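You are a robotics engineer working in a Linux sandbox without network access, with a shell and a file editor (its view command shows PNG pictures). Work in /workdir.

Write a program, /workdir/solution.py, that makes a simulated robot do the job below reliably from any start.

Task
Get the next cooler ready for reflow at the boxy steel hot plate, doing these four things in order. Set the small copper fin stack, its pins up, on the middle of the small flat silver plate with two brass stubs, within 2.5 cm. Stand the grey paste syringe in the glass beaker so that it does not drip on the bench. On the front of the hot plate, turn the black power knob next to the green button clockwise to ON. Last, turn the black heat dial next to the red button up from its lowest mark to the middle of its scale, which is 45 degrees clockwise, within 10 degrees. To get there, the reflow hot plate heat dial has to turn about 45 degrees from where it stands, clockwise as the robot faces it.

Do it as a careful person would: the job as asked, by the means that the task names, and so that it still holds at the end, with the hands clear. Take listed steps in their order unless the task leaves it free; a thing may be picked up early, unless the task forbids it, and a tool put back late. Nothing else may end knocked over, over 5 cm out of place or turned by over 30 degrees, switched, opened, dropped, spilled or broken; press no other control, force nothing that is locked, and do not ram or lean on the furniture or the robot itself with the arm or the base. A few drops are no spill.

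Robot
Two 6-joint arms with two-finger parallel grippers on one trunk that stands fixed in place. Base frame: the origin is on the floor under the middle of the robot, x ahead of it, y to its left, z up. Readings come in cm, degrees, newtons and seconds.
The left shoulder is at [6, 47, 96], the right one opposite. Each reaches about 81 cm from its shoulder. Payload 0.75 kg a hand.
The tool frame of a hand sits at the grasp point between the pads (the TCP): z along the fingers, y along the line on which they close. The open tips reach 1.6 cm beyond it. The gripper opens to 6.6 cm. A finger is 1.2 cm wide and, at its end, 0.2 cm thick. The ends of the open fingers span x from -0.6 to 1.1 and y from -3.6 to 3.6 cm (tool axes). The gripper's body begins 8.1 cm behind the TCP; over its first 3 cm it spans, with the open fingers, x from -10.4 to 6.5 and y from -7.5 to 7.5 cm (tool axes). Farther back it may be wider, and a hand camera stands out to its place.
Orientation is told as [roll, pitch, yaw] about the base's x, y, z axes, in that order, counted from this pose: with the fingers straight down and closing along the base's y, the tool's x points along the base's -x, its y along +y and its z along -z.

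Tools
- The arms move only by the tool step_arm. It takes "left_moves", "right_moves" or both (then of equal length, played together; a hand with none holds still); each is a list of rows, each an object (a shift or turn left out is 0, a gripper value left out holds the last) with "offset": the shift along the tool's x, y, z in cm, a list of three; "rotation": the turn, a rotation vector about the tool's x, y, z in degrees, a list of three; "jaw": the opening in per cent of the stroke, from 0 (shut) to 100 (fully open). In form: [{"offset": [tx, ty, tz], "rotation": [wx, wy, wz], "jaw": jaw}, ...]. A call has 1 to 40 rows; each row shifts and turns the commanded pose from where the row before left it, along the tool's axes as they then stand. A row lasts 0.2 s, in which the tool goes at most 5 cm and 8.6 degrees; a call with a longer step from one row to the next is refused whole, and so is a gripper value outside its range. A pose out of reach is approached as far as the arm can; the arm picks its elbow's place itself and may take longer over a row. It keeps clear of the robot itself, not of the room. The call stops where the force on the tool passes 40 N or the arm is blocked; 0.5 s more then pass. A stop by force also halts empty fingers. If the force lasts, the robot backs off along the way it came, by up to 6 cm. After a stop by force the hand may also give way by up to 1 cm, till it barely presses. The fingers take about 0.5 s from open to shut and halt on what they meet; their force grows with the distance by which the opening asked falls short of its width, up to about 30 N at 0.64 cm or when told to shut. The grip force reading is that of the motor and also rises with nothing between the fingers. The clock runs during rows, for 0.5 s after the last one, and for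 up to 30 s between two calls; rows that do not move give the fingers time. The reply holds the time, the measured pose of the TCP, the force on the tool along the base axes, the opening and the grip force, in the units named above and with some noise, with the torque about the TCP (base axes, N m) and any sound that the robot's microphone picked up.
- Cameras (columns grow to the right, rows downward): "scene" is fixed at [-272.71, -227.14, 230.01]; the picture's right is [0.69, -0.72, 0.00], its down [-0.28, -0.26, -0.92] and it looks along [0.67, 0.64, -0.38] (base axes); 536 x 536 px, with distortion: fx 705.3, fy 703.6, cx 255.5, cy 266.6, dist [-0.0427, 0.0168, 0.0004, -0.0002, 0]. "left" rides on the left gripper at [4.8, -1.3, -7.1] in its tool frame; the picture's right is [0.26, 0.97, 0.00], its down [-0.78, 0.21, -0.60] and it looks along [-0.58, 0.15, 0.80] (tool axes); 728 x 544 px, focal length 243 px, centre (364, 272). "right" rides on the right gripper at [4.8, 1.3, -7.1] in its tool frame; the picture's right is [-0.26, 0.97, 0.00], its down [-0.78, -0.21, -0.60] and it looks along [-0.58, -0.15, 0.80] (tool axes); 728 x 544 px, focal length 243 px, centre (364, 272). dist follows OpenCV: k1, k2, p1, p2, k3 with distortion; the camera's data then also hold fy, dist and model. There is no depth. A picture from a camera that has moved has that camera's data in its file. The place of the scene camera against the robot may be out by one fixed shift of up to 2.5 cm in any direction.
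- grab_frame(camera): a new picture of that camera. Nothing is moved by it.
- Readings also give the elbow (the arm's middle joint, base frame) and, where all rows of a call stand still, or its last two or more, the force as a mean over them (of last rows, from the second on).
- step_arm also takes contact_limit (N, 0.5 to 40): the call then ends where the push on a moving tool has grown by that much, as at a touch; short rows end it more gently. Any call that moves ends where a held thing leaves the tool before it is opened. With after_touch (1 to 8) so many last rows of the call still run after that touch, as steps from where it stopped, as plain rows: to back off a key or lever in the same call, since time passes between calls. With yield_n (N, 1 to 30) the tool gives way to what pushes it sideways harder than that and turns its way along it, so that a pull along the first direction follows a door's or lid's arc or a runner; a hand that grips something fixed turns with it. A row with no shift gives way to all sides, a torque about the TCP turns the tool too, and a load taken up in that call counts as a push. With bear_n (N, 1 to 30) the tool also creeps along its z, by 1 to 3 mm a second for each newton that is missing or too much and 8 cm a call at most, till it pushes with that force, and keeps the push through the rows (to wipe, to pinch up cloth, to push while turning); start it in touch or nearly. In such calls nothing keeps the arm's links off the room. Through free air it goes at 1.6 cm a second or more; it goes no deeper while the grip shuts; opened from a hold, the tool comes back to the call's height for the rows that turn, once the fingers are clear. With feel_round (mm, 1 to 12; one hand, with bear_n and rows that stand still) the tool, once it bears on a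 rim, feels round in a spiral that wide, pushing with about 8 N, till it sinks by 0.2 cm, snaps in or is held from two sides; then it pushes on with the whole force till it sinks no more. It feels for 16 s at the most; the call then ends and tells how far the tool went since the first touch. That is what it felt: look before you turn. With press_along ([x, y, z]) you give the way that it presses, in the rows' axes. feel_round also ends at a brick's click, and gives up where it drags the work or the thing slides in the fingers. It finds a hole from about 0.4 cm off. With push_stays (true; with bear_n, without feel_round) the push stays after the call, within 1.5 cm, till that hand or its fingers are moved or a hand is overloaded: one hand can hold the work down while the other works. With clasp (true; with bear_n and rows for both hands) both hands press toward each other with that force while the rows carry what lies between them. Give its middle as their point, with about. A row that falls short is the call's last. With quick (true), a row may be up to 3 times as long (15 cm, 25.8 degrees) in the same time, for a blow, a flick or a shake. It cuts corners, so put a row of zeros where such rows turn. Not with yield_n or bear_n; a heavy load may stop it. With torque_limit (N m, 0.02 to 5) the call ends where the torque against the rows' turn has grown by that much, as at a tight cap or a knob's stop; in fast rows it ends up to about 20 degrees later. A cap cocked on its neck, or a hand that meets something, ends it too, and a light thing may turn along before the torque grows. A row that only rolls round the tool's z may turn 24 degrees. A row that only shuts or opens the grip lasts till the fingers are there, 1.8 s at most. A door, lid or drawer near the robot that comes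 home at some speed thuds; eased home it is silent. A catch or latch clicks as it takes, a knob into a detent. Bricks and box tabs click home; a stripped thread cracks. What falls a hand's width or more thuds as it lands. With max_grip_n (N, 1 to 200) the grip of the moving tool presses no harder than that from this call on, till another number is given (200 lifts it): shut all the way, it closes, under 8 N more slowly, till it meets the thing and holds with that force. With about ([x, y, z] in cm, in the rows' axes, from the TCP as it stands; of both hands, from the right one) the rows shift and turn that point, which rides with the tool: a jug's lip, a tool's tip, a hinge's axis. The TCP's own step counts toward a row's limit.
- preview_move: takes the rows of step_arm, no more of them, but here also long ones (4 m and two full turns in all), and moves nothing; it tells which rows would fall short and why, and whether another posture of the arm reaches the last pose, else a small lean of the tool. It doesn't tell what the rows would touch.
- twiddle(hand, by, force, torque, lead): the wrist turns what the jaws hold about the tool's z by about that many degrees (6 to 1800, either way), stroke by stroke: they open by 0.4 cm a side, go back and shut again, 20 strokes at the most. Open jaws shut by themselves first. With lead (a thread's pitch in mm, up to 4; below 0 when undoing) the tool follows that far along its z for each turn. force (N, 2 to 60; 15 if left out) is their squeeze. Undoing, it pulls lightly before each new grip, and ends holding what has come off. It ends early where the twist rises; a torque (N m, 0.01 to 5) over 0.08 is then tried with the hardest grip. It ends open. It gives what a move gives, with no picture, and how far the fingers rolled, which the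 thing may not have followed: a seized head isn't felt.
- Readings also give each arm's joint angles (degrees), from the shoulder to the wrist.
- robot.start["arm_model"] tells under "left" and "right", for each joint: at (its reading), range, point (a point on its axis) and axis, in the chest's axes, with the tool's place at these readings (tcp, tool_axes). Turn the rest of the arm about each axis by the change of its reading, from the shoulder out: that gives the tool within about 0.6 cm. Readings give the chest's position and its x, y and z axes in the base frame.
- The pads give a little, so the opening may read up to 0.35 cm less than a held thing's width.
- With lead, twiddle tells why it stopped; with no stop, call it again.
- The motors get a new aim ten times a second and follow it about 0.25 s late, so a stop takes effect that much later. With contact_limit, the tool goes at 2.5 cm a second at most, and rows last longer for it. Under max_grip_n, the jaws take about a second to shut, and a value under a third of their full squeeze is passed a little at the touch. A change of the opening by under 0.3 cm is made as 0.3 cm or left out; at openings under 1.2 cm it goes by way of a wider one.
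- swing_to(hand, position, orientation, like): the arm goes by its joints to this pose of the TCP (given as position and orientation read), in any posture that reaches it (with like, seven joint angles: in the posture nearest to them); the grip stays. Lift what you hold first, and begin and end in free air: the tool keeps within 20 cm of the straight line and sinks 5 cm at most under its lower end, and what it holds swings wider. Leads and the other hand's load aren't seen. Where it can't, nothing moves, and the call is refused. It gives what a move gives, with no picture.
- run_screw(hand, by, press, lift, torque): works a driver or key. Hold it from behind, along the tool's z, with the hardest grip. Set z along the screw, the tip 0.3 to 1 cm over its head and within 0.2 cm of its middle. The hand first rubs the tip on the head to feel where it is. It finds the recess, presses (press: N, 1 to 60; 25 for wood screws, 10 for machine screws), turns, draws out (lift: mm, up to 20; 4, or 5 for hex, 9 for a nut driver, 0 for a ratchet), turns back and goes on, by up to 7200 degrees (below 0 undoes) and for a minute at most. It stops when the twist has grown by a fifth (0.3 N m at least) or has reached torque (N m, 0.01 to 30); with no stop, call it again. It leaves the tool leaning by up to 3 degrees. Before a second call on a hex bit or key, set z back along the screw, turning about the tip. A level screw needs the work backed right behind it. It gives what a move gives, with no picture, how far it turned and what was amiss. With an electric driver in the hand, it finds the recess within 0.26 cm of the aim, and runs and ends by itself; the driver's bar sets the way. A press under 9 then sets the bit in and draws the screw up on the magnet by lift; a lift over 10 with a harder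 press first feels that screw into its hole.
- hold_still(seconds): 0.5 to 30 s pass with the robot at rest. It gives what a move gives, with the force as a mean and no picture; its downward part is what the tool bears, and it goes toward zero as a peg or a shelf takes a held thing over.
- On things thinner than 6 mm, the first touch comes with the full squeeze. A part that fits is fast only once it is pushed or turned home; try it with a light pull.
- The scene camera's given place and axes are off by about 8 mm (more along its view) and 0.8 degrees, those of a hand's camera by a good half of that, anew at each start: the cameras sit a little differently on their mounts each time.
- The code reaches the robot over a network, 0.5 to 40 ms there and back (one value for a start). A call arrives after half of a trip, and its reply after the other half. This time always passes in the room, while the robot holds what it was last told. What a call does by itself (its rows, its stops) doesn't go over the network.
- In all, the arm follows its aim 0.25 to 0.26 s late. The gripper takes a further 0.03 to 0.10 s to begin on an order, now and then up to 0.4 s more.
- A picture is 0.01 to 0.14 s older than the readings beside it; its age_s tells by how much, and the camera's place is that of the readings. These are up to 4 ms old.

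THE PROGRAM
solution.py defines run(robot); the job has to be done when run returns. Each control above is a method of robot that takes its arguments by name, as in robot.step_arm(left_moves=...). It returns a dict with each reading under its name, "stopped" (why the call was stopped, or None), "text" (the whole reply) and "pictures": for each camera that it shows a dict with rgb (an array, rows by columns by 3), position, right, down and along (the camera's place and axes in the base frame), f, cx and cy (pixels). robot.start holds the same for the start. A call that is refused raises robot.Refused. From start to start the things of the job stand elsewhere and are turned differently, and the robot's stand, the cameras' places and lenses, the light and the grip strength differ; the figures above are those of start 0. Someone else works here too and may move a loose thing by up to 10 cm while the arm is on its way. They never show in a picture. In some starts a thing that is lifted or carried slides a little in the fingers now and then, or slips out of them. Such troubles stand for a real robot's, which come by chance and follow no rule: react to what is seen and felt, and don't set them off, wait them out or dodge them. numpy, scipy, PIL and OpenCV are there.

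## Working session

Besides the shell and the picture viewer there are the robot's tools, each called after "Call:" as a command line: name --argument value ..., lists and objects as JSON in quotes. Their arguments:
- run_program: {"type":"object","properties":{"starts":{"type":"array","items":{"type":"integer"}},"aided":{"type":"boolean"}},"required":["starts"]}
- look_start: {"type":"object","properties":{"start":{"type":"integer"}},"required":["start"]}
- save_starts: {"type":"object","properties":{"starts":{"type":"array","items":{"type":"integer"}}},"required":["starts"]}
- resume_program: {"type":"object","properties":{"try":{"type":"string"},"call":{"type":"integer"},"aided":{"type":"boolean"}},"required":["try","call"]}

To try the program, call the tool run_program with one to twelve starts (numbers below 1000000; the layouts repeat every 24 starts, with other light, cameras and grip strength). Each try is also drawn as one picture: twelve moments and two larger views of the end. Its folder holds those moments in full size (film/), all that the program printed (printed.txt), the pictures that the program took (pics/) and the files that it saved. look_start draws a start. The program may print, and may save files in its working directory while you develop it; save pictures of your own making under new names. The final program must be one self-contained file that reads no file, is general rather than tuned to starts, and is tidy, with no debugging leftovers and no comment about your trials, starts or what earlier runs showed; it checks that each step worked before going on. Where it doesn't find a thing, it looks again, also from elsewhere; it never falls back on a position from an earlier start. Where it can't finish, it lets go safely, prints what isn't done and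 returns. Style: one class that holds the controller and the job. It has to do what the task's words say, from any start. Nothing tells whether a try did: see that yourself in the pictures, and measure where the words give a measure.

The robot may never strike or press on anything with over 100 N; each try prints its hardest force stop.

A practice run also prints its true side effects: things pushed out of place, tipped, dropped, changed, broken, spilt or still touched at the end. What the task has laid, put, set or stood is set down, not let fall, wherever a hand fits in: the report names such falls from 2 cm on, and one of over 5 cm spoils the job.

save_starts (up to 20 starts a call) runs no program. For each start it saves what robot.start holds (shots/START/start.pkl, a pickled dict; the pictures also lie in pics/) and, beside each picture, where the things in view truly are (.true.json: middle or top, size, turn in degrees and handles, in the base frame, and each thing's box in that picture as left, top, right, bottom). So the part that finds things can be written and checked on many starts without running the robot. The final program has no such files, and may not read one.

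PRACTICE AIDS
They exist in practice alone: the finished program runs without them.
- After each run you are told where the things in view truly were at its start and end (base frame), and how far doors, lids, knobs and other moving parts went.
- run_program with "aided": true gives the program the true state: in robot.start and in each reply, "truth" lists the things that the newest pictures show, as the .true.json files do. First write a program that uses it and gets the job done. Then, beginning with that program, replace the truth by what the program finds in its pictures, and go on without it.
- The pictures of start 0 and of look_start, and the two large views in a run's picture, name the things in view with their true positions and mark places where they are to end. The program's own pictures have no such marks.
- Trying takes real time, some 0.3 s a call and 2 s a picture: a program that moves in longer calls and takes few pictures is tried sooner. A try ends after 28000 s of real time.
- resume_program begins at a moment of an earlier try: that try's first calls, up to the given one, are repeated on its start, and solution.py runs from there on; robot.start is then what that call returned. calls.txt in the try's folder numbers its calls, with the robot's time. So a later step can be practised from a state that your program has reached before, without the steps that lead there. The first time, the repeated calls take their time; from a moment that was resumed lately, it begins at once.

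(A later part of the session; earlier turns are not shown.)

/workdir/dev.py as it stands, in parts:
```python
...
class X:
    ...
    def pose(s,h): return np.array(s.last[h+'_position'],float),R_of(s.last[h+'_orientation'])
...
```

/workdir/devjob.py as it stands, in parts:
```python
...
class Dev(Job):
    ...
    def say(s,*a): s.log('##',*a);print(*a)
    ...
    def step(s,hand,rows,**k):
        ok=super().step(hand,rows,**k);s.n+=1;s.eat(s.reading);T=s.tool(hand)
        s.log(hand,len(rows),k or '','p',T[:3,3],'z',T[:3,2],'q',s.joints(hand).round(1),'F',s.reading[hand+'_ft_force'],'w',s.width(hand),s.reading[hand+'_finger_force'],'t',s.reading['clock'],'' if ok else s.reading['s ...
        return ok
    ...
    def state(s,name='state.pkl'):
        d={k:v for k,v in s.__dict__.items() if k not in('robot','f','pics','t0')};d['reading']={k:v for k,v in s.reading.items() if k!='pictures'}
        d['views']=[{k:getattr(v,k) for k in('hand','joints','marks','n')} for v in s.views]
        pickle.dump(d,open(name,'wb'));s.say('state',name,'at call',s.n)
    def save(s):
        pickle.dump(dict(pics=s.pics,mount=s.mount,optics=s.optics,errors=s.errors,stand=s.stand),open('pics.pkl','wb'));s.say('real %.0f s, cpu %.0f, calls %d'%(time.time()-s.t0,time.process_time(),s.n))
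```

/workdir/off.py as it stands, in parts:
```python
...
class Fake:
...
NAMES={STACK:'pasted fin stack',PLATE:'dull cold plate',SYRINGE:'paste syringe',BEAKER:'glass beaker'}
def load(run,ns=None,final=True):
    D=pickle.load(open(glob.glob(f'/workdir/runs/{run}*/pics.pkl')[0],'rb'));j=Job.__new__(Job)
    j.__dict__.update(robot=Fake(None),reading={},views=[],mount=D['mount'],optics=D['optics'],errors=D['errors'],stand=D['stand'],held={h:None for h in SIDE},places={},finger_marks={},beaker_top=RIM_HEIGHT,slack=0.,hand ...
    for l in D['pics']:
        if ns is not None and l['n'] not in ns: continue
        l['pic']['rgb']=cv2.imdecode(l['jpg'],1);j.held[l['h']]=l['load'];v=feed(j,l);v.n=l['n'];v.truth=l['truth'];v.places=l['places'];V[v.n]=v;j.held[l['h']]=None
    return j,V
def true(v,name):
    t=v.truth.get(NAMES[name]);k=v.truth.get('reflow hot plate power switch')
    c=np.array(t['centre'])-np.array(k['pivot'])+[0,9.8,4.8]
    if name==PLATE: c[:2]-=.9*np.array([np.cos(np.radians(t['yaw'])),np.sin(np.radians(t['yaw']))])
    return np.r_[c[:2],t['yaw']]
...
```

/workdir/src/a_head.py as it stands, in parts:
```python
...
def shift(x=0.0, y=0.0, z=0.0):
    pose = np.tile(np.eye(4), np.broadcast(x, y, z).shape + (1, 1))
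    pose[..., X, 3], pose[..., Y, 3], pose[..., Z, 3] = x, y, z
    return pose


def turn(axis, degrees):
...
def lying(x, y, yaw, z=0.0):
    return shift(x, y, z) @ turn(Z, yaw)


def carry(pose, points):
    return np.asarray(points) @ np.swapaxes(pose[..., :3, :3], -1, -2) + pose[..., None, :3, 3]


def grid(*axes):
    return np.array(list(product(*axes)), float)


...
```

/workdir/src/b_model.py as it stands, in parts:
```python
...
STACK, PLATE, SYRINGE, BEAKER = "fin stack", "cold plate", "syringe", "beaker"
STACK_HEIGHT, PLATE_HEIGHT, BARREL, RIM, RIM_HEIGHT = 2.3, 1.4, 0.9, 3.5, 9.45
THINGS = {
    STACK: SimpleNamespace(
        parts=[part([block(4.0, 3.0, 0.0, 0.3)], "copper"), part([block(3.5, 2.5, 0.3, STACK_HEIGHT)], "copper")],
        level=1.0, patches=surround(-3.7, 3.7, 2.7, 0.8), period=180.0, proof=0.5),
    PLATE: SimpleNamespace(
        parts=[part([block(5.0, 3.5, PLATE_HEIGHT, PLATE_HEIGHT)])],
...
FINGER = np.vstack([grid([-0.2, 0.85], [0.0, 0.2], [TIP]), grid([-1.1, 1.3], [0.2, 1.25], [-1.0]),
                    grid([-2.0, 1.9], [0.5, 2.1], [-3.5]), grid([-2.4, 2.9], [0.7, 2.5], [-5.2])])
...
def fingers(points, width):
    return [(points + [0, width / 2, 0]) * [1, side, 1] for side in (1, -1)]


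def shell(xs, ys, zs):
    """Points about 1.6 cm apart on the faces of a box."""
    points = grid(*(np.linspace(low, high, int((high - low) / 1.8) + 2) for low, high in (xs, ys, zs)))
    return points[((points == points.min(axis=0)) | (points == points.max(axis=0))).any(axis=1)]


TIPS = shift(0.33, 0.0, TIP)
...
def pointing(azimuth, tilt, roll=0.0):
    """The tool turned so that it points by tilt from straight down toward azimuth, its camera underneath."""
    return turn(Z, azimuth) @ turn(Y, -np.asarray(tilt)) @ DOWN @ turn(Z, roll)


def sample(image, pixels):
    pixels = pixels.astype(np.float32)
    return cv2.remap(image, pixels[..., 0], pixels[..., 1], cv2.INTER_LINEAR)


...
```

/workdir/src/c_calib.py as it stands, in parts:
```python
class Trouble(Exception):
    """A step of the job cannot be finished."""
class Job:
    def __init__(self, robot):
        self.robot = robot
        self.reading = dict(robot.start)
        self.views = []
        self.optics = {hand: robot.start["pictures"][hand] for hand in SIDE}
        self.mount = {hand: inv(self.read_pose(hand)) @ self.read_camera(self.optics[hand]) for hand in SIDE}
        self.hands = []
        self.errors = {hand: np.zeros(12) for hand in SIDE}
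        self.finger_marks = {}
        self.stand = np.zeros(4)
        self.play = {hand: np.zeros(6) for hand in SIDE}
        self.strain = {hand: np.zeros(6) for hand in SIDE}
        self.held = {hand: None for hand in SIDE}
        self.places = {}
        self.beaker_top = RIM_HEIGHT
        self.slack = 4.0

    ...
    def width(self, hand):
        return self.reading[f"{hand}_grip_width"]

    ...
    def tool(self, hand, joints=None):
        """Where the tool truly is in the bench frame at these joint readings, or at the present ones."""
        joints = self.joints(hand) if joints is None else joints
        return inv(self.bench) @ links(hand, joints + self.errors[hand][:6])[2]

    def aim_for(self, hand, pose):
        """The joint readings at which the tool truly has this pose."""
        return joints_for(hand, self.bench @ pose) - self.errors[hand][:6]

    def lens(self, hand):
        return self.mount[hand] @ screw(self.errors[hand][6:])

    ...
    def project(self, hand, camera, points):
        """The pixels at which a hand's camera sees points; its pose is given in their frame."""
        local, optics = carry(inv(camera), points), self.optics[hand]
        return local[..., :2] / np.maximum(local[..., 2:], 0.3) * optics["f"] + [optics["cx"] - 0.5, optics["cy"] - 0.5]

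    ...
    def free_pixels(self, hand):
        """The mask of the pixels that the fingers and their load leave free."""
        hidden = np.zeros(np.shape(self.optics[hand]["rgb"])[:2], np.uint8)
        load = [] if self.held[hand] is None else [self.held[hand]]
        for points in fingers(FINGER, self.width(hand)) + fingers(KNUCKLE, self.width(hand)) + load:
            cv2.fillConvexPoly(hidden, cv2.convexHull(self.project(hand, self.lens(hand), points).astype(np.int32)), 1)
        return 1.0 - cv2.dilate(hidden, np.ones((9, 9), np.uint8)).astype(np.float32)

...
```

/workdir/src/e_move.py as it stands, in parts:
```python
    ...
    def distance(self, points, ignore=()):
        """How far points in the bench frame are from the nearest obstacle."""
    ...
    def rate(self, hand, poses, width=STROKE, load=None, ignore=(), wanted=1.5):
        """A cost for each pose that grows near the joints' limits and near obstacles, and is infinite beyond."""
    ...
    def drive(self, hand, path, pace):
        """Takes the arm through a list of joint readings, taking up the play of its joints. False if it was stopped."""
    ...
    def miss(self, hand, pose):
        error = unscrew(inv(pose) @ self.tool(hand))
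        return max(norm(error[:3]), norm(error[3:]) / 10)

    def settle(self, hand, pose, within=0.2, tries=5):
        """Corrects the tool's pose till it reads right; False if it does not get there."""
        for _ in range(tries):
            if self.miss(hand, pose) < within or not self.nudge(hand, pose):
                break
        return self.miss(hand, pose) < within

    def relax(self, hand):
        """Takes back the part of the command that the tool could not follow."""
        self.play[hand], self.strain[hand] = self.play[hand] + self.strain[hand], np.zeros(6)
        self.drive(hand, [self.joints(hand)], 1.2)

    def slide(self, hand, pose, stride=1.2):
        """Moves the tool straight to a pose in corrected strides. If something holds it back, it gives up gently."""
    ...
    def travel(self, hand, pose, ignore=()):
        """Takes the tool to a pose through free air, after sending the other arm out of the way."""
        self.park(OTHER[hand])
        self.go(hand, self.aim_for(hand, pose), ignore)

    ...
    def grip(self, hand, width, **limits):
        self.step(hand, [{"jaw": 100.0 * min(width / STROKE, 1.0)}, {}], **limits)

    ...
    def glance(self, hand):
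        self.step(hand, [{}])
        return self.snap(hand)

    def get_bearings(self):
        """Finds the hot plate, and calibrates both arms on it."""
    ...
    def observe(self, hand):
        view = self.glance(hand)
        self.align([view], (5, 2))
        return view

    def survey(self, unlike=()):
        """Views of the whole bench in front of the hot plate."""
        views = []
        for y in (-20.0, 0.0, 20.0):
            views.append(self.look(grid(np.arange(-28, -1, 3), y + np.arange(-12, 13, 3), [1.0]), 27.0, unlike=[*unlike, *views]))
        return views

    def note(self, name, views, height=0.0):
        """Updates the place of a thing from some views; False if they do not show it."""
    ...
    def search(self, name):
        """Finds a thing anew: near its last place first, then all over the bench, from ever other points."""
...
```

```bash
cd /workdir; cat > src/f_stack.py <<'E'

    # Handling

    def approach(self, name, hand, grasp, level=0.0):
        """Brings the open hand up to a thing and looks again; False if the thing is no longer where it was."""
        before = self.places[name].copy()
        self.travel(hand, lying(*before, level) @ grasp @ shift(z=-RUN_UP))
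        if not self.note(name, [self.observe(hand)], level):
            self.search(name)
            return False
        change = self.places[name] - before
        return norm(change[:2]) < 1.0 and abs(change[2]) < 8.0

    def recheck(self, name, hand, pose):
        """Looks at a thing from near a pose, past the load in the hand; False if it is no longer where it was."""
        before = self.places[name].copy()
        offsets = grid(np.arange(-8, 9, 2), np.arange(-8, 9, 2), (0.0, 1.5))
        poses = shift(*offsets.T) @ pose
        corners = carry(lying(*before), THINGS[name].parts[0].points)
        outline = np.vstack([corners, (corners + corners.mean(axis=0)) / 2])
        seen = sample(self.free_pixels(hand), self.project(hand, poses @ self.lens(hand), outline)).mean(axis=1)
        cost = self.rate(hand, poses, self.width(hand), self.held[hand]) + norm(offsets, axis=1) / 4 - 8 * seen
        self.travel(hand, poses[cost.argmin()] if np.isfinite(cost.min()) else pose)
        if not self.note(name, [self.observe(hand)]):
            self.search(name)
            return False
        return norm((self.places[name] - before)[:2]) < 1.0

    # The fin stack

    def stack_costs(self, hand, poses):
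        """What it costs a hand to take or leave the stack at each of some poses with each of the grasps."""
        tools = (poses[:, None] @ STACK_GRASPS).reshape(-1, 4, 4)
        cost = self.rate(hand, tools, ignore=(STACK, PLATE, "bench"))
        good = np.isfinite(cost)
        cost[good] += self.rate(hand, tools[good] @ shift(z=-RUN_UP), ignore=(STACK,)) / 2
        cost[good] += self.rate(hand, shift(z=3.5) @ tools[good], ignore=(STACK, PLATE)) / 2
        return cost.reshape(len(poses), -1) + STACK_GRASP_COSTS / 2

    def plate_goals(self):
        """Poses of the stack on the plate, and what each costs for being askew or off the middle."""
        x, y, yaw = self.places[PLATE]
        twist, back = grid(np.arange(0, 180, 15), (0.0, 0.8)).T
        return lying(x - back, y, yaw + twist, PLATE_HEIGHT), 1.5 * abs(np.sin(np.radians(twist))) + 2.0 * back
E
python3 - <<'E'
s=open('/workdir/src/b_model.py').read()
s=s.replace('''def sample(image, pixels):''','''RUN_UP = 6.0


def stack_grasps():
    """Grasps across the fins in the stack's frame, and what each costs for being slanted or off the middle."""
    flip, tilt, along = grid((0, 180), (-12, 0, 12, 24, 34, 44), (0.0, -1.0, -2.0)).T
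    tips = shift(along, 0.0, 0.7 + 0.5 * abs(np.sin(np.radians(tilt))))
    return turn(Z, flip) @ tips @ pointing(0.0, tilt) @ inv(TIPS), (tilt / 40) ** 2 + along ** 2


STACK_GRASPS, STACK_GRASP_COSTS = stack_grasps()


def sample(image, pixels):''')
open('/workdir/src/b_model.py','w').write(s)
E
cat > lay.py <<'E'
exec(open('/workdir/off.py').read())
import json
def layout(s):
    T={}
    for c in ['scene','left','right']:
        for t in json.load(open(f'/workdir/shots/{s}/pics/000_{c}.true.json'))['things']: T[t['name']]=t
    d=pickle.load(open(f'/workdir/shots/{s}/start.pkl','rb'))
    j=Job(Fake(d));j.slack=0.;j.hands=list(SIDE)
    j.stand=np.r_[np.array(T['reflow hot plate power switch']['pivot'])-[0,9.8,4.8],0]
    v=SimpleNamespace(truth=T)
    for n in NAMES: j.places[n]=true(v,n)
    return j
E
cat > tmp/t13.py <<'E'
exec(open('/workdir/lay.py').read())
for s in range(24):
    j=layout(s);t=time.time();out=[]
    goals,gc=j.plate_goals()
    for h in SIDE:
        a=j.stack_costs(h,lying(*j.places[STACK])[None])[0]
        b=(j.stack_costs(h,goals)+gc[:,None]);b=b.min(0);b=np.minimum(b,np.roll(b,18))
        g=(a+b).argmin()
        out.append(f'{h} pick {a.min():5.1f} put {b.min():5.1f} both {(a+b).min():5.1f} g{g:2d}')
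    print(s,*out,'%.1f s'%(time.time()-t),sep='   ')
E
python3 tmp/t13.py
```

```text
0   left pick   inf put   0.6 both   inf g 0   right pick   inf put   inf both   inf g 0   0.2 s
1   left pick   inf put   0.0 both   inf g 0   right pick   inf put   2.8 both   inf g 0   0.9 s
2   left pick   inf put   0.0 both   inf g 0   right pick   2.2 put   0.8 both   inf g 0   1.0 s
3   left pick   0.7 put   0.0 both   1.0 g30   right pick   inf put   inf both   inf g 0   1.0 s
4   left pick   inf put   0.0 both   inf g 0   right pick   inf put   0.7 both   inf g 0   1.1 s
5   left pick   1.0 put   0.0 both   2.0 g33   right pick   0.1 put   inf both   inf g 0   0.9 s
6   left pick   0.0 put   0.6 both   0.7 g27   right pick   0.0 put   inf both   inf g 0   0.6 s
7   left pick   inf put   0.2 both   inf g 0   right pick   0.2 put   2.0 both   3.0 g15   0.4 s
8   left pick   0.2 put   0.2 both   0.4 g 9   right pick   inf put   inf both   inf g 0   0.7 s
9   left pick   0.9 put   0.0 both   2.2 g31   right pick   inf put   8.3 both   inf g 0   1.3 s
10   left pick   0.4 put   0.2 both   0.7 g12   right pick   inf put   inf both   inf g 0   0.4 s
11   left pick   inf put   0.0 both   inf g 0   right pick   0.4 put   1.7 both   2.1 g30   1.2 s
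12   left pick   inf put   0.2 both   inf g 0   right pick   0.2 put   1.9 both   2.5 g33   0.5 s
13   left pick   0.4 put   0.0 both   0.6 g27   right pick   inf put   3.9 both   inf g 0   1.3 s
14   left pick   inf put   0.0 both   inf g 0   right pick   inf put   0.8 both   inf g 0   1.4 s
15   left pick   inf put   0.7 both   inf g 0   right pick   inf put   1.2 both   inf g 0   0.3 s
16   left pick   0.4 put   0.0 both   0.6 g27   right pick   inf put   1.2 both   inf g 0   1.1 s
17   left pick   inf put   0.0 both   inf g 0   right pick   0.0 put   1.7 both   2.3 g33   1.1 s
18   left pick   inf put   0.0 both   inf g 0   right pick   inf put   0.4 both   inf g 0   1.2 s
19   left pick   inf put   0.0 both   inf g 0   right pick   inf put   2.1 both   inf g 0   0.8 s
20   left pick   2.8 put   0.2 both   4.3 g33   right pick   inf put   7.6 both   inf g 0   0.4 s
21   left pick   inf put   0.0 both   inf g 0   right pick   inf put   2.2 both   inf g 0   0.8 s
22   left pick   0.2 put   0.0 both   0.4 g27   right pick   inf put   inf both   inf g 0   1.0 s
23   left pick   inf put   0.0 both   inf g 0   right pick   0.3 put   inf both   inf g 0   0.7 s
```

```bash
cd /workdir; python3 - <<'E'
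s=open('/workdir/src/f_stack.py').read()
s=s[:s.index('    def plate_goals')]+'''    def plate_goals(self):
        """Poses of the stack on the plate, and what each costs for being askew or off the middle."""
        x, y, yaw = self.places[PLATE]
        twist, back = grid(np.arange(0, 360, 15), (0.0, 0.8)).T
        return lying(x - back, y, yaw + twist, PLATE_HEIGHT), 1.5 * abs(np.sin(np.radians(twist))) + 2.0 * back

    def stack_gap(self, poses):
        """How far the stack would stand from other things and from the bench's rim at each pose."""
        points = carry(poses, STACK_SKIN)
        return np.minimum(self.distance(points, (STACK, "bench")), points[..., X] + 29.0).min(axis=-1)

    def stack_plan(self):
        """The next move that brings the stack to the plate, by way of a free spot if no grasp suits both ends.

        Gives the hand, the grasp and the goal, or None if the stack cannot be taken where it stands.
        """
        here = lying(*self.places[STACK], self.stack_level)
        takes = np.array([self.stack_costs(hand, here[None]) for hand in self.hands])
        if takes.min() > 4.0:
            return None
        goals, costs = self.plate_goals()
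        puts = np.array([self.stack_costs(hand, goals) for hand in self.hands]) + costs[:, None]
        totals = takes + puts
        if totals.min() > 5.0:
            spots = lying(*grid(np.arange(-23, -8, 3.5), np.arange(-14, 19, 4), np.arange(0, 360, 30)).T)
            spots = spots[self.stack_gap(spots) > 2.0]
            stops = np.array([self.stack_costs(hand, spots) for hand in self.hands])
            onward = (stops + puts.min(axis=1, keepdims=True)).min(axis=(0, 2)) + norm(spots[:, :3, 3] - here[:3, 3], axis=1) / 20
            relays = takes + stops + onward[:, None] + 3.0
            if relays.size and relays.min() < totals.min():
                totals, goals = relays, spots
        hand, goal, grasp = np.unravel_index(totals.argmin(), totals.shape)
        return (self.hands[hand], STACK_GRASPS[grasp], goals[goal]) if np.isfinite(totals.min()) else None

    def drag_plan(self):
        """The hand, the pose with its shut fingertips on the fins, and the shift that brings the stack within reach."""
        x, y, yaw = self.places[STACK]
        here = lying(x, y, yaw, self.stack_level)
        heading, length = grid(np.arange(0, 360, 22.5), (3.0, 5.0, 7.0, 9.5, 12.0)).T
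        pulls = shift(*(turn(Z, heading)[:, :3, X] * length[:, None]).T)
        gaps = np.array([self.stack_gap((np.eye(4) + share * (pulls - np.eye(4))) @ here) for share in (0.0, 0.25, 0.5, 0.75, 1.0)])
        costs = length / 6 + 8 * np.maximum(np.minimum(gaps[0] + 0.3, 1.5) - gaps[1:].min(axis=0), 0) + np.maximum(2.0 - gaps[-1], 0)
        for twist in (-12.0, 0.0, 12.0):
            takes = [self.stack_costs(hand, pulls @ here @ turn(Z, twist)).min(axis=1) for hand in self.hands]
            costs += np.minimum(np.min(takes, axis=0), 6.0) * (0.5 if twist else 1.5)
        azimuth, tilt, roll, along = grid(np.arange(-75, 76, 15), (20, 32, 44, 56), (-60, -30, 0, 30, 60), (-2.0, 0.0, 2.0)).T
        turns = pointing(azimuth, tilt, roll)
        tips = carry(turns, np.vstack(fingers(FINGER, 0.0)))
        lowest = tips[np.arange(len(tips)), tips[..., Z].argmin(axis=1)]
        touches = shift(*(carry(here, np.c_[along, 0 * along, 0 * along + STACK_HEIGHT]) - lowest).T) @ turns
        best = np.inf, None
        for hand in self.hands:
            first = self.rate(hand, touches, 0.0, ignore=(STACK,), wanted=2.5) + (tilt / 50) ** 2 + (roll / 90) ** 2 + abs(along) / 2
            some = np.argsort(first)[:40]
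            for index in np.argsort(costs)[:8]:
                totals = first[some] + costs[index] + self.rate(hand, pulls[index] @ touches[some], 0.0, ignore=(STACK,), wanted=2.5)
                if totals.min() < best[0]:
                    best = totals.min(), (hand, touches[some[totals.argmin()]], pulls[index])
        if best[1] is None:
            raise Trouble("the fin stack is out of reach")
        return best[1]
'''
open('/workdir/src/f_stack.py','w').write(s)
s=open('/workdir/src/b_model.py').read()
s=s.replace('''STACK_GRASPS, STACK_GRASP_COSTS = stack_grasps()
''','''STACK_GRASPS, STACK_GRASP_COSTS = stack_grasps()
STACK_SKIN = shell((-4.0, 4.0), (-3.0, 3.0), (0.0, STACK_HEIGHT))
''')
open('/workdir/src/b_model.py','w').write(s)
s=open('/workdir/src/c_calib.py').read()
s=s.replace('''        self.beaker_top = RIM_HEIGHT
''','''        self.stack_level = 0.0
        self.beaker_top = RIM_HEIGHT
''')
open('/workdir/src/c_calib.py','w').write(s)
E
cat > tmp/t13.py <<'E'
exec(open('/workdir/lay.py').read())
def desc(T): return f'p {T[:3,3].round(1)} az {arc(T[1,2],T[0,2]):.0f} tilt {np.degrees(np.arccos(-T[2,2])):.0f}'
for s in map(int,sys.argv[1:]):
    j=layout(s);t=time.time();print('start',s,j.places[STACK])
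    for k in range(4):
        p=j.stack_plan()
        if p is None:
            h,T,pull=j.drag_plan();j.places[STACK][:2]+=pull[:2,3];print('   drag',h,desc(T),'q',j.aim_for(h,T).round(0),pull[:2,3],'%.1f s'%(time.time()-t))
        else:
            h,g,goal=p;print('   move',h,desc(lying(*j.places[STACK])@g),'->',desc(goal@g),'%.1f s'%(time.time()-t))
            if goal[2,3]>1: break
            j.places[STACK]=np.r_[goal[:2,3],arc(goal[1,0],goal[0,0])]
E
python3 tmp/t13.py 0 1 2 4 14 15 18 19 20 21 23
```

```text
start 0 [ -3.6  -0.5 -70. ]
   drag right p [-3.7 -0.2  4.1] az 0 tilt 32 q [ 34.  52.  44. -20.  57.  11.] [-12.   0.] 1.0 s
   move right p [-15.4  -1.1   2.3] az 110 tilt 12 -> p [-23.   13.3   2.3] az 90 tilt 12 3.6 s
   move left p [-23.   14.6   2.5] az -90 tilt 34 -> p [-7.  23.6  3.9] az -51 tilt 34 3.9 s
start 1 [ -9.  -4. -33.]
   drag right p [-9.1 -4.1  4.1] az 45 tilt 32 q [ 34.  45.  58.   8.  45. -15.] [-8.49  8.49] 1.9 s
   move left p [-18.    4.8   2.5] az -33 tilt 34 -> p [-18.9  18.8   3.9] az -126 tilt 34 3.6 s
start 2 [ -10.1  -11.6 -170. ]
   move right p [-10.1 -11.6   2.4] az 10 tilt 12 -> p [-9.  -6.   2.4] az -60 tilt 12 5.8 s
   move right p [-9.3 -5.5  2.5] az -60 tilt 34 -> p [-14.9  20.8   3.9] az 92 tilt 34 7.7 s
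start 4 [-4.  -4.9 15. ]
   drag left p [-4.1 -4.8  4.1] az -30 tilt 32 q [ 47.  51.  47. -11.  52.  22.] [-6.72  6.72] 2.3 s
   move left p [-11.4   1.6   2.3] az 15 tilt 12 -> p [-18.6   9.9   3.7] az -132 tilt 12 4.4 s
start 14 [ -6.1  -7.9 -69. ]
   drag right p [-6.1 -7.6  4.1] az -30 tilt 32 q [ 47.  44.  61. -33.  71.  57.] [-4.95  4.95] 4.2 s
   move left p [-11.4  -2.1   2.4] az -69 tilt 44 -> p [-16.7  20.1   3.8] az -130 tilt 44 6.3 s
start 15 [ -7.    8.6 145. ]
   drag right p [-7.5  8.5  4. ] az 15 tilt 44 q [ 42.  48.  58. -31.  38.  46.] [-12.   0.] 1.5 s
   move left p [-19.7   9.1   2.4] az -35 tilt 44 -> p [-16.7  20.4   3.8] az 17 tilt 44 2.2 s
start 18 [ -3.7   6.7 -69. ]
   drag left p [-4.3  6.6  4. ] az -15 tilt 44 q [ 51.  45.  63. -39.  40.  29.] [-7.  0.] 2.8 s
   move left p [-10.8   7.    2.5] az -69 tilt 24 -> p [-20.   13.5   3.9] az 19 tilt 24 5.1 s
start 19 [-5.6 -1.3 71. ]
   drag right p [-5.7 -1.3  4.1] az 15 tilt 32 q [ 43.  48.  52. -18.  52.  36.] [-3.54 -3.54] 2.0 s
   move right p [-9.7 -6.4  2.5] az 71 tilt 34 -> p [-18.2  15.6   3.9] az 58 tilt 34 4.4 s
start 20 [ -7.1  -3.5 108. ]
   move left p [-7.4 -2.7  2.4] az -72 tilt 44 -> p [-9.3 12.1  3.8] az -66 tilt 44 0.8 s
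start 21 [ -5.7   2.2 151. ]
   drag right p [-5.8  2.2  4.1] az 0 tilt 32 q [ 44.  50.  49. -25.  59.  53.] [-8.78 -3.64] 2.7 s
   move right p [-15.2  -1.    2.4] az -29 tilt 44 -> p [-16.5  19.    3.8] az 46 tilt 44 4.4 s
start 23 [-12.8  -5.8  43. ]
   move right p [-12.8  -5.8   2.4] az 43 tilt 12 -> p [-16.   -6.    2.4] az 90 tilt 12 5.1 s
   move left p [-16.   -5.1   2.4] az -90 tilt 44 -> p [-9.5 17.7  3.8] az 3 tilt 44 6.4 s
```

```bash
cd /workdir; cat >> src/f_stack.py <<'E'

    def drag_stack(self):
        """Draws the stack to where it can be gripped, with the shut fingertips pressed on its fins."""
        hand, touch, pull = self.drag_plan()
        grasp = inv(lying(*self.places[STACK], self.stack_level)) @ touch
        if not self.approach(STACK, hand, grasp, self.stack_level):
            return
        touch = lying(*self.places[STACK], self.stack_level) @ grasp
        self.grip(hand, 0.0)
        if self.slide(hand, shift(z=1.0) @ touch):
            self.drive(hand, [self.aim_for(hand, shift(z=-self.press) @ touch)], 0.5)
            start, count = self.tool(hand), int(norm(pull[:3, 3]) / 2.0) + 1
            for index in range(1, count + 1):
                waypoint = shift(*pull[:3, 3] * index / count) @ start
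                if not self.drive(hand, [self.aim_for(hand, waypoint)], 0.6) or self.miss(hand, waypoint) > 2.0:
                    break
            self.places[STACK][:2] += (self.tool(hand) - start)[:2, 3]
            self.relax(hand)
        self.slide(hand, shift(z=2.0) @ self.tool(hand) @ shift(z=-3.0), 2.5)
        self.grip(hand, STROKE)
        self.locate_stack(hand)

    def locate_stack(self, hand):
        if not self.note(STACK, [self.observe(hand)], self.stack_level):
            self.search(STACK)

    def carry_stack(self, hand, grasp, goal):
        """Takes the stack and sets it down at a goal; gives up early if the stack is not where it was seen."""
        if not self.approach(STACK, hand, grasp, self.stack_level):
            return
        here = lying(*self.places[STACK], self.stack_level)
        if self.slide(hand, here @ grasp) and self.settle(hand, here @ grasp) is not None:
            self.grip(hand, 0.0)
        if 4.4 < self.width(hand) < 6.1:
            self.held[hand] = carry(inv(grasp), STACK_SKIN)
            del self.places[STACK]
            self.slide(hand, shift(z=3.5) @ self.tool(hand))
            self.glance(hand)
            if goal[Z, 3] > 0:
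                goal = inv(lying(*self.places[PLATE])) @ goal
                self.recheck(PLATE, hand, shift(z=2.5) @ lying(*self.places[PLATE]) @ goal @ grasp)
                goal = lying(*self.places[PLATE]) @ goal
            self.travel(hand, shift(z=2.5) @ goal @ grasp)
            self.slide(hand, shift(z=0.8) @ goal @ grasp)
            self.settle(hand, shift(z=0.8) @ goal @ grasp)
            self.slide(hand, shift(z=-0.4) @ goal @ grasp)
            self.glance(hand)
            left = self.tool(hand) @ inv(grasp)
            self.places[STACK], self.stack_level = np.r_[left[:2, 3], arc(left[Y, X], left[X, X])], goal[Z, 3]
            self.relax(hand)
            self.held[hand] = None
        self.grip(hand, STROKE)
        self.slide(hand, self.tool(hand) @ shift(z=-RUN_UP), 2.0)
        self.locate_stack(hand)
E
cat > solution.py <<'E'
exec(open('/workdir/devjob.py').read())
def run(robot):
    j=Dev(robot);j.press=1.0
    try:
        j.get_bearings()
        V=j.survey()
        for n in THINGS:
            j.note(n,j.views)
            j.say(n,j.places.get(n),j.true(n))
        j.state()
        for k in range(5):
            p=j.stack_plan()
            if p is None: j.say('drag');j.drag_stack()
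            else: j.say('carry',p[0],p[2][:3,3]);j.carry_stack(*p)
            j.say(j.n,j.places[STACK],j.stack_level,j.true(STACK),j.true(PLATE))
            if j.stack_level: break
        j.state('state2.pkl')
    finally: j.save()
E
python3 - <<'E'
s=open('/workdir/devjob.py').read()
s=s.replace("""*[l for l in s.reading['text']""","""'S',s.true(STACK),*[l for l in s.reading['text']""")
open('/workdir/devjob.py','w').write(s)
E
```

```text
(no output)
```

Call:
run_program --starts '[5,14]' --aided true

```text
start 5: the program ran to its end; ended at 200 s after 109 calls; force stops 0; side effects: none; picture: runs/010_start5/film.png
truly, at the start (base frame, cm): pasted fin stack middle [47.8, -6.9, 86.1], turned 97.0 degrees; dull cold plate middle [48.7, 16.9, 85.7], turned 161.0 degrees; paste syringe middle [34.7, 4.1, 85.9], turned -118.0 degrees; glass beaker middle [33.9, -8.7, 89.7], turned -59.0 degrees; reflow hot plate power switch middle [56.8, 4.8, 89.8], turned to 0.0 degrees (shut 0.0, open 90.0); reflow hot plate heat dial middle [56.8, -15.8, 91.0], turned to 0.0 degrees (shut 0.0, open 90.0); reflow hot plate stop button middle [57.3, -8.4, 89.8], slid to -0.0 (shut 0.0, open 0.4); reflow hot plate start button middle [57.3, -2.8, 89.8], slid to -0.0 (shut 0.0, open 0.4); contact thermometer middle [50.8, -28.6, 86.2], turned 70.0 degrees
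truly, at the end (base frame, cm): pasted fin stack middle [49.4, 16.5, 87.5], turned 162.0 degrees; dull cold plate middle [48.7, 16.9, 85.7], turned 161.0 degrees; paste syringe middle [34.7, 4.1, 85.9], turned -118.0 degrees; glass beaker middle [33.9, -8.7, 89.7], turned -59.0 degrees; reflow hot plate power switch middle [56.8, 4.8, 89.8], turned to 0.0 degrees (shut 0.0, open 90.0); reflow hot plate heat dial middle [56.8, -15.8, 91.0], turned to 0.0 degrees (shut 0.0, open 90.0); reflow hot plate start button middle [57.3, -2.8, 89.8], slid to -0.0 (shut 0.0, open 0.4); reflow hot plate stop button middle [57.3, -8.4, 89.8], slid to -0.0 (shut 0.0, open 0.4); new filter cartridge middle [45.0, 52.0, 87.0], turned -87.0 degrees; fume extractor filter door middle [63.2, 49.5, 100.6], turned to 0.0 degrees (shut 0.0, open 110.0); contact thermometer middle [50.8, -28.6, 86.2], turned 70.0 degrees
truly, parts that move: reflow hot plate power switch turns from 0 (shut) to 90 (open) degrees: 0 at the start, 0 to 0 on the way, 0 at the end; reflow hot plate heat dial turns from 0 (shut) to 90 (open) degrees: 0 at the start, 0 to 0 on the way, 0 at the end; reflow hot plate stop button slides from 0 (shut) to 4 (open) mm: -0 at the start, -0 to -0 on the way, -0 at the end; reflow hot plate start button slides from 0 (shut) to 4 (open) mm: -0 at the start, -0 to -0 on the way, -0 at the end; fume extractor filter door turns from 0 (shut) to 110 (open) degrees: 0 at the start, 0 to 0 on the way, 0 at the end; fume extractor power switch turns from 0 (shut) to 90 (open) degrees: 0 at the start, 0 to 0 on the way, 0 at the end; soldering bench solder drawer slides from 0 (shut) to 384 (open) mm: 0 at the start, 0 to 0 on the way, 0 at the end
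fin stack [-10.18  -1.87  96.44] [-10.1  -1.9  97. ]
cold plate [ -8.42  21.67 160.34] [ -8.35  21.61 161.  ]
syringe [-23.31   9.31 242.15] [ -23.2    9.1 -118. ]
beaker [-23.89  -3.86 -16.39] [-24.   -3.7 -59. ]
state state.pkl at call 46
carry left [-8.42 21.67  1.4 ]
57 [-11.05   6.54  97.67] 0.0 [-11.1   6.4  98. ] [ -8.35  21.61 161.  ]
carry left [-8.42 21.67  1.4 ]
71 [-11.16   6.59  97.17] 0.0 [-11.1   6.4  98. ] [ -8.35  21.61 161.  ]
carry left [-8.42 21.67  1.4 ]
109 [ -8.49  21.62 161.43] 1.4 [ -8.5  21.5 162. ] [ -8.35  21.61 161.  ]
state state2.pkl at call 109
real 225 s, cpu 57, calls 109

start 14: the program ran to its end; ended at 211 s after 131 calls; force stops 0; side effects: none; picture: runs/010_start14/film.png
truly, at the start (base frame, cm): pasted fin stack middle [51.8, -12.9, 86.1], turned -69.0 degrees; dull cold plate middle [40.1, 13.7, 85.7], turned -130.0 degrees; paste syringe middle [36.5, -1.1, 85.9], turned -57.0 degrees; glass beaker middle [35.3, -15.7, 89.7], turned -156.0 degrees; force stand middle [-148.1, -17.8, 97.5], turned -90.0 degrees; reflow hot plate power switch middle [56.8, 4.8, 89.8], turned to 0.0 degrees (shut 0.0, open 90.0); reflow hot plate start button middle [57.3, -2.8, 89.8], slid to -0.0 (shut 0.0, open 0.4); contact thermometer middle [42.5, -33.5, 86.2], turned 70.0 degrees
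truly, at the end (base frame, cm): pasted fin stack middle [40.8, 14.5, 87.5], turned -130.0 degrees; dull cold plate middle [40.1, 13.7, 85.7], turned -130.0 degrees; paste syringe middle [36.5, -1.1, 85.9], turned -57.0 degrees; glass beaker middle [35.3, -15.7, 89.7], turned -156.0 degrees; force stand middle [-148.1, -17.8, 97.5], turned -90.0 degrees; reflow hot plate power switch middle [56.8, 4.8, 89.8], turned to 0.0 degrees (shut 0.0, open 90.0); reflow hot plate start button middle [57.3, -2.8, 89.8], slid to -0.0 (shut 0.0, open 0.4); reflow hot plate stop button middle [57.3, -8.4, 89.8], slid to -0.0 (shut 0.0, open 0.4); new filter cartridge middle [45.0, 52.0, 87.0], turned -87.0 degrees; contact thermometer middle [42.5, -33.5, 86.2], turned 70.0 degrees; fume extractor filter door middle [63.2, 49.5, 100.6], turned to 0.0 degrees (shut 0.0, open 110.0)
truly, parts that move: reflow hot plate power switch turns from 0 (shut) to 90 (open) degrees: 0 at the start, 0 to 0 on the way, 0 at the end; reflow hot plate start button slides from 0 (shut) to 4 (open) mm: -0 at the start, -0 to -0 on the way, -0 at the end; fume extractor filter door turns from 0 (shut) to 110 (open) degrees: 0 at the start, 0 to 0 on the way, 0 at the end; fume extractor power switch turns from 0 (shut) to 90 (open) degrees: 0 at the start, 0 to 0 on the way, 0 at the end; reflow hot plate heat dial turns from 0 (shut) to 90 (open) degrees: 0 at the start, 0 to 0 on the way, 0 at the end; reflow hot plate stop button slides from 0 (shut) to 4 (open) mm: -0 at the start, -0 to -0 on the way, -0 at the end; soldering bench solder drawer slides from 0 (shut) to 384 (open) mm: 0 at the start, 0 to 0 on the way, 0 at the end
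fin stack [ -6.2   -7.79 110.22] [ -6.1  -7.9 -69. ]
cold plate [-17.27  19.36  48.91] [ -17.22   19.39 -130.  ]
syringe [-21.42   3.95 302.86] [-21.4   3.9 -57. ]
beaker [-22.83 -10.72  -3.61] [ -22.6  -10.7 -156. ]
state state.pkl at call 46
drag
61 [ -6.2   -7.89 110.42] 0.0 [ -6.1  -7.9 -69. ] [ -17.22   19.39 -130.  ]
drag
81 [-10.87  -3.03 111.  ] 0.0 [-10.8  -3.1 -69. ] [ -17.22   19.39 -130.  ]
carry left [-17.27  19.36   1.4 ]
96 [-10.77  -3.13 110.23] 0.0 [-10.8  -3.1 -69. ] [ -17.22   19.39 -130.  ]
carry left [-17.27  19.36   1.4 ]
131 [-17.06  19.45  50.68] 1.4 [ -17.1   19.5 -130. ] [ -17.22   19.39 -130.  ]
state state2.pkl at call 131
real 230 s, cpu 64, calls 131
```

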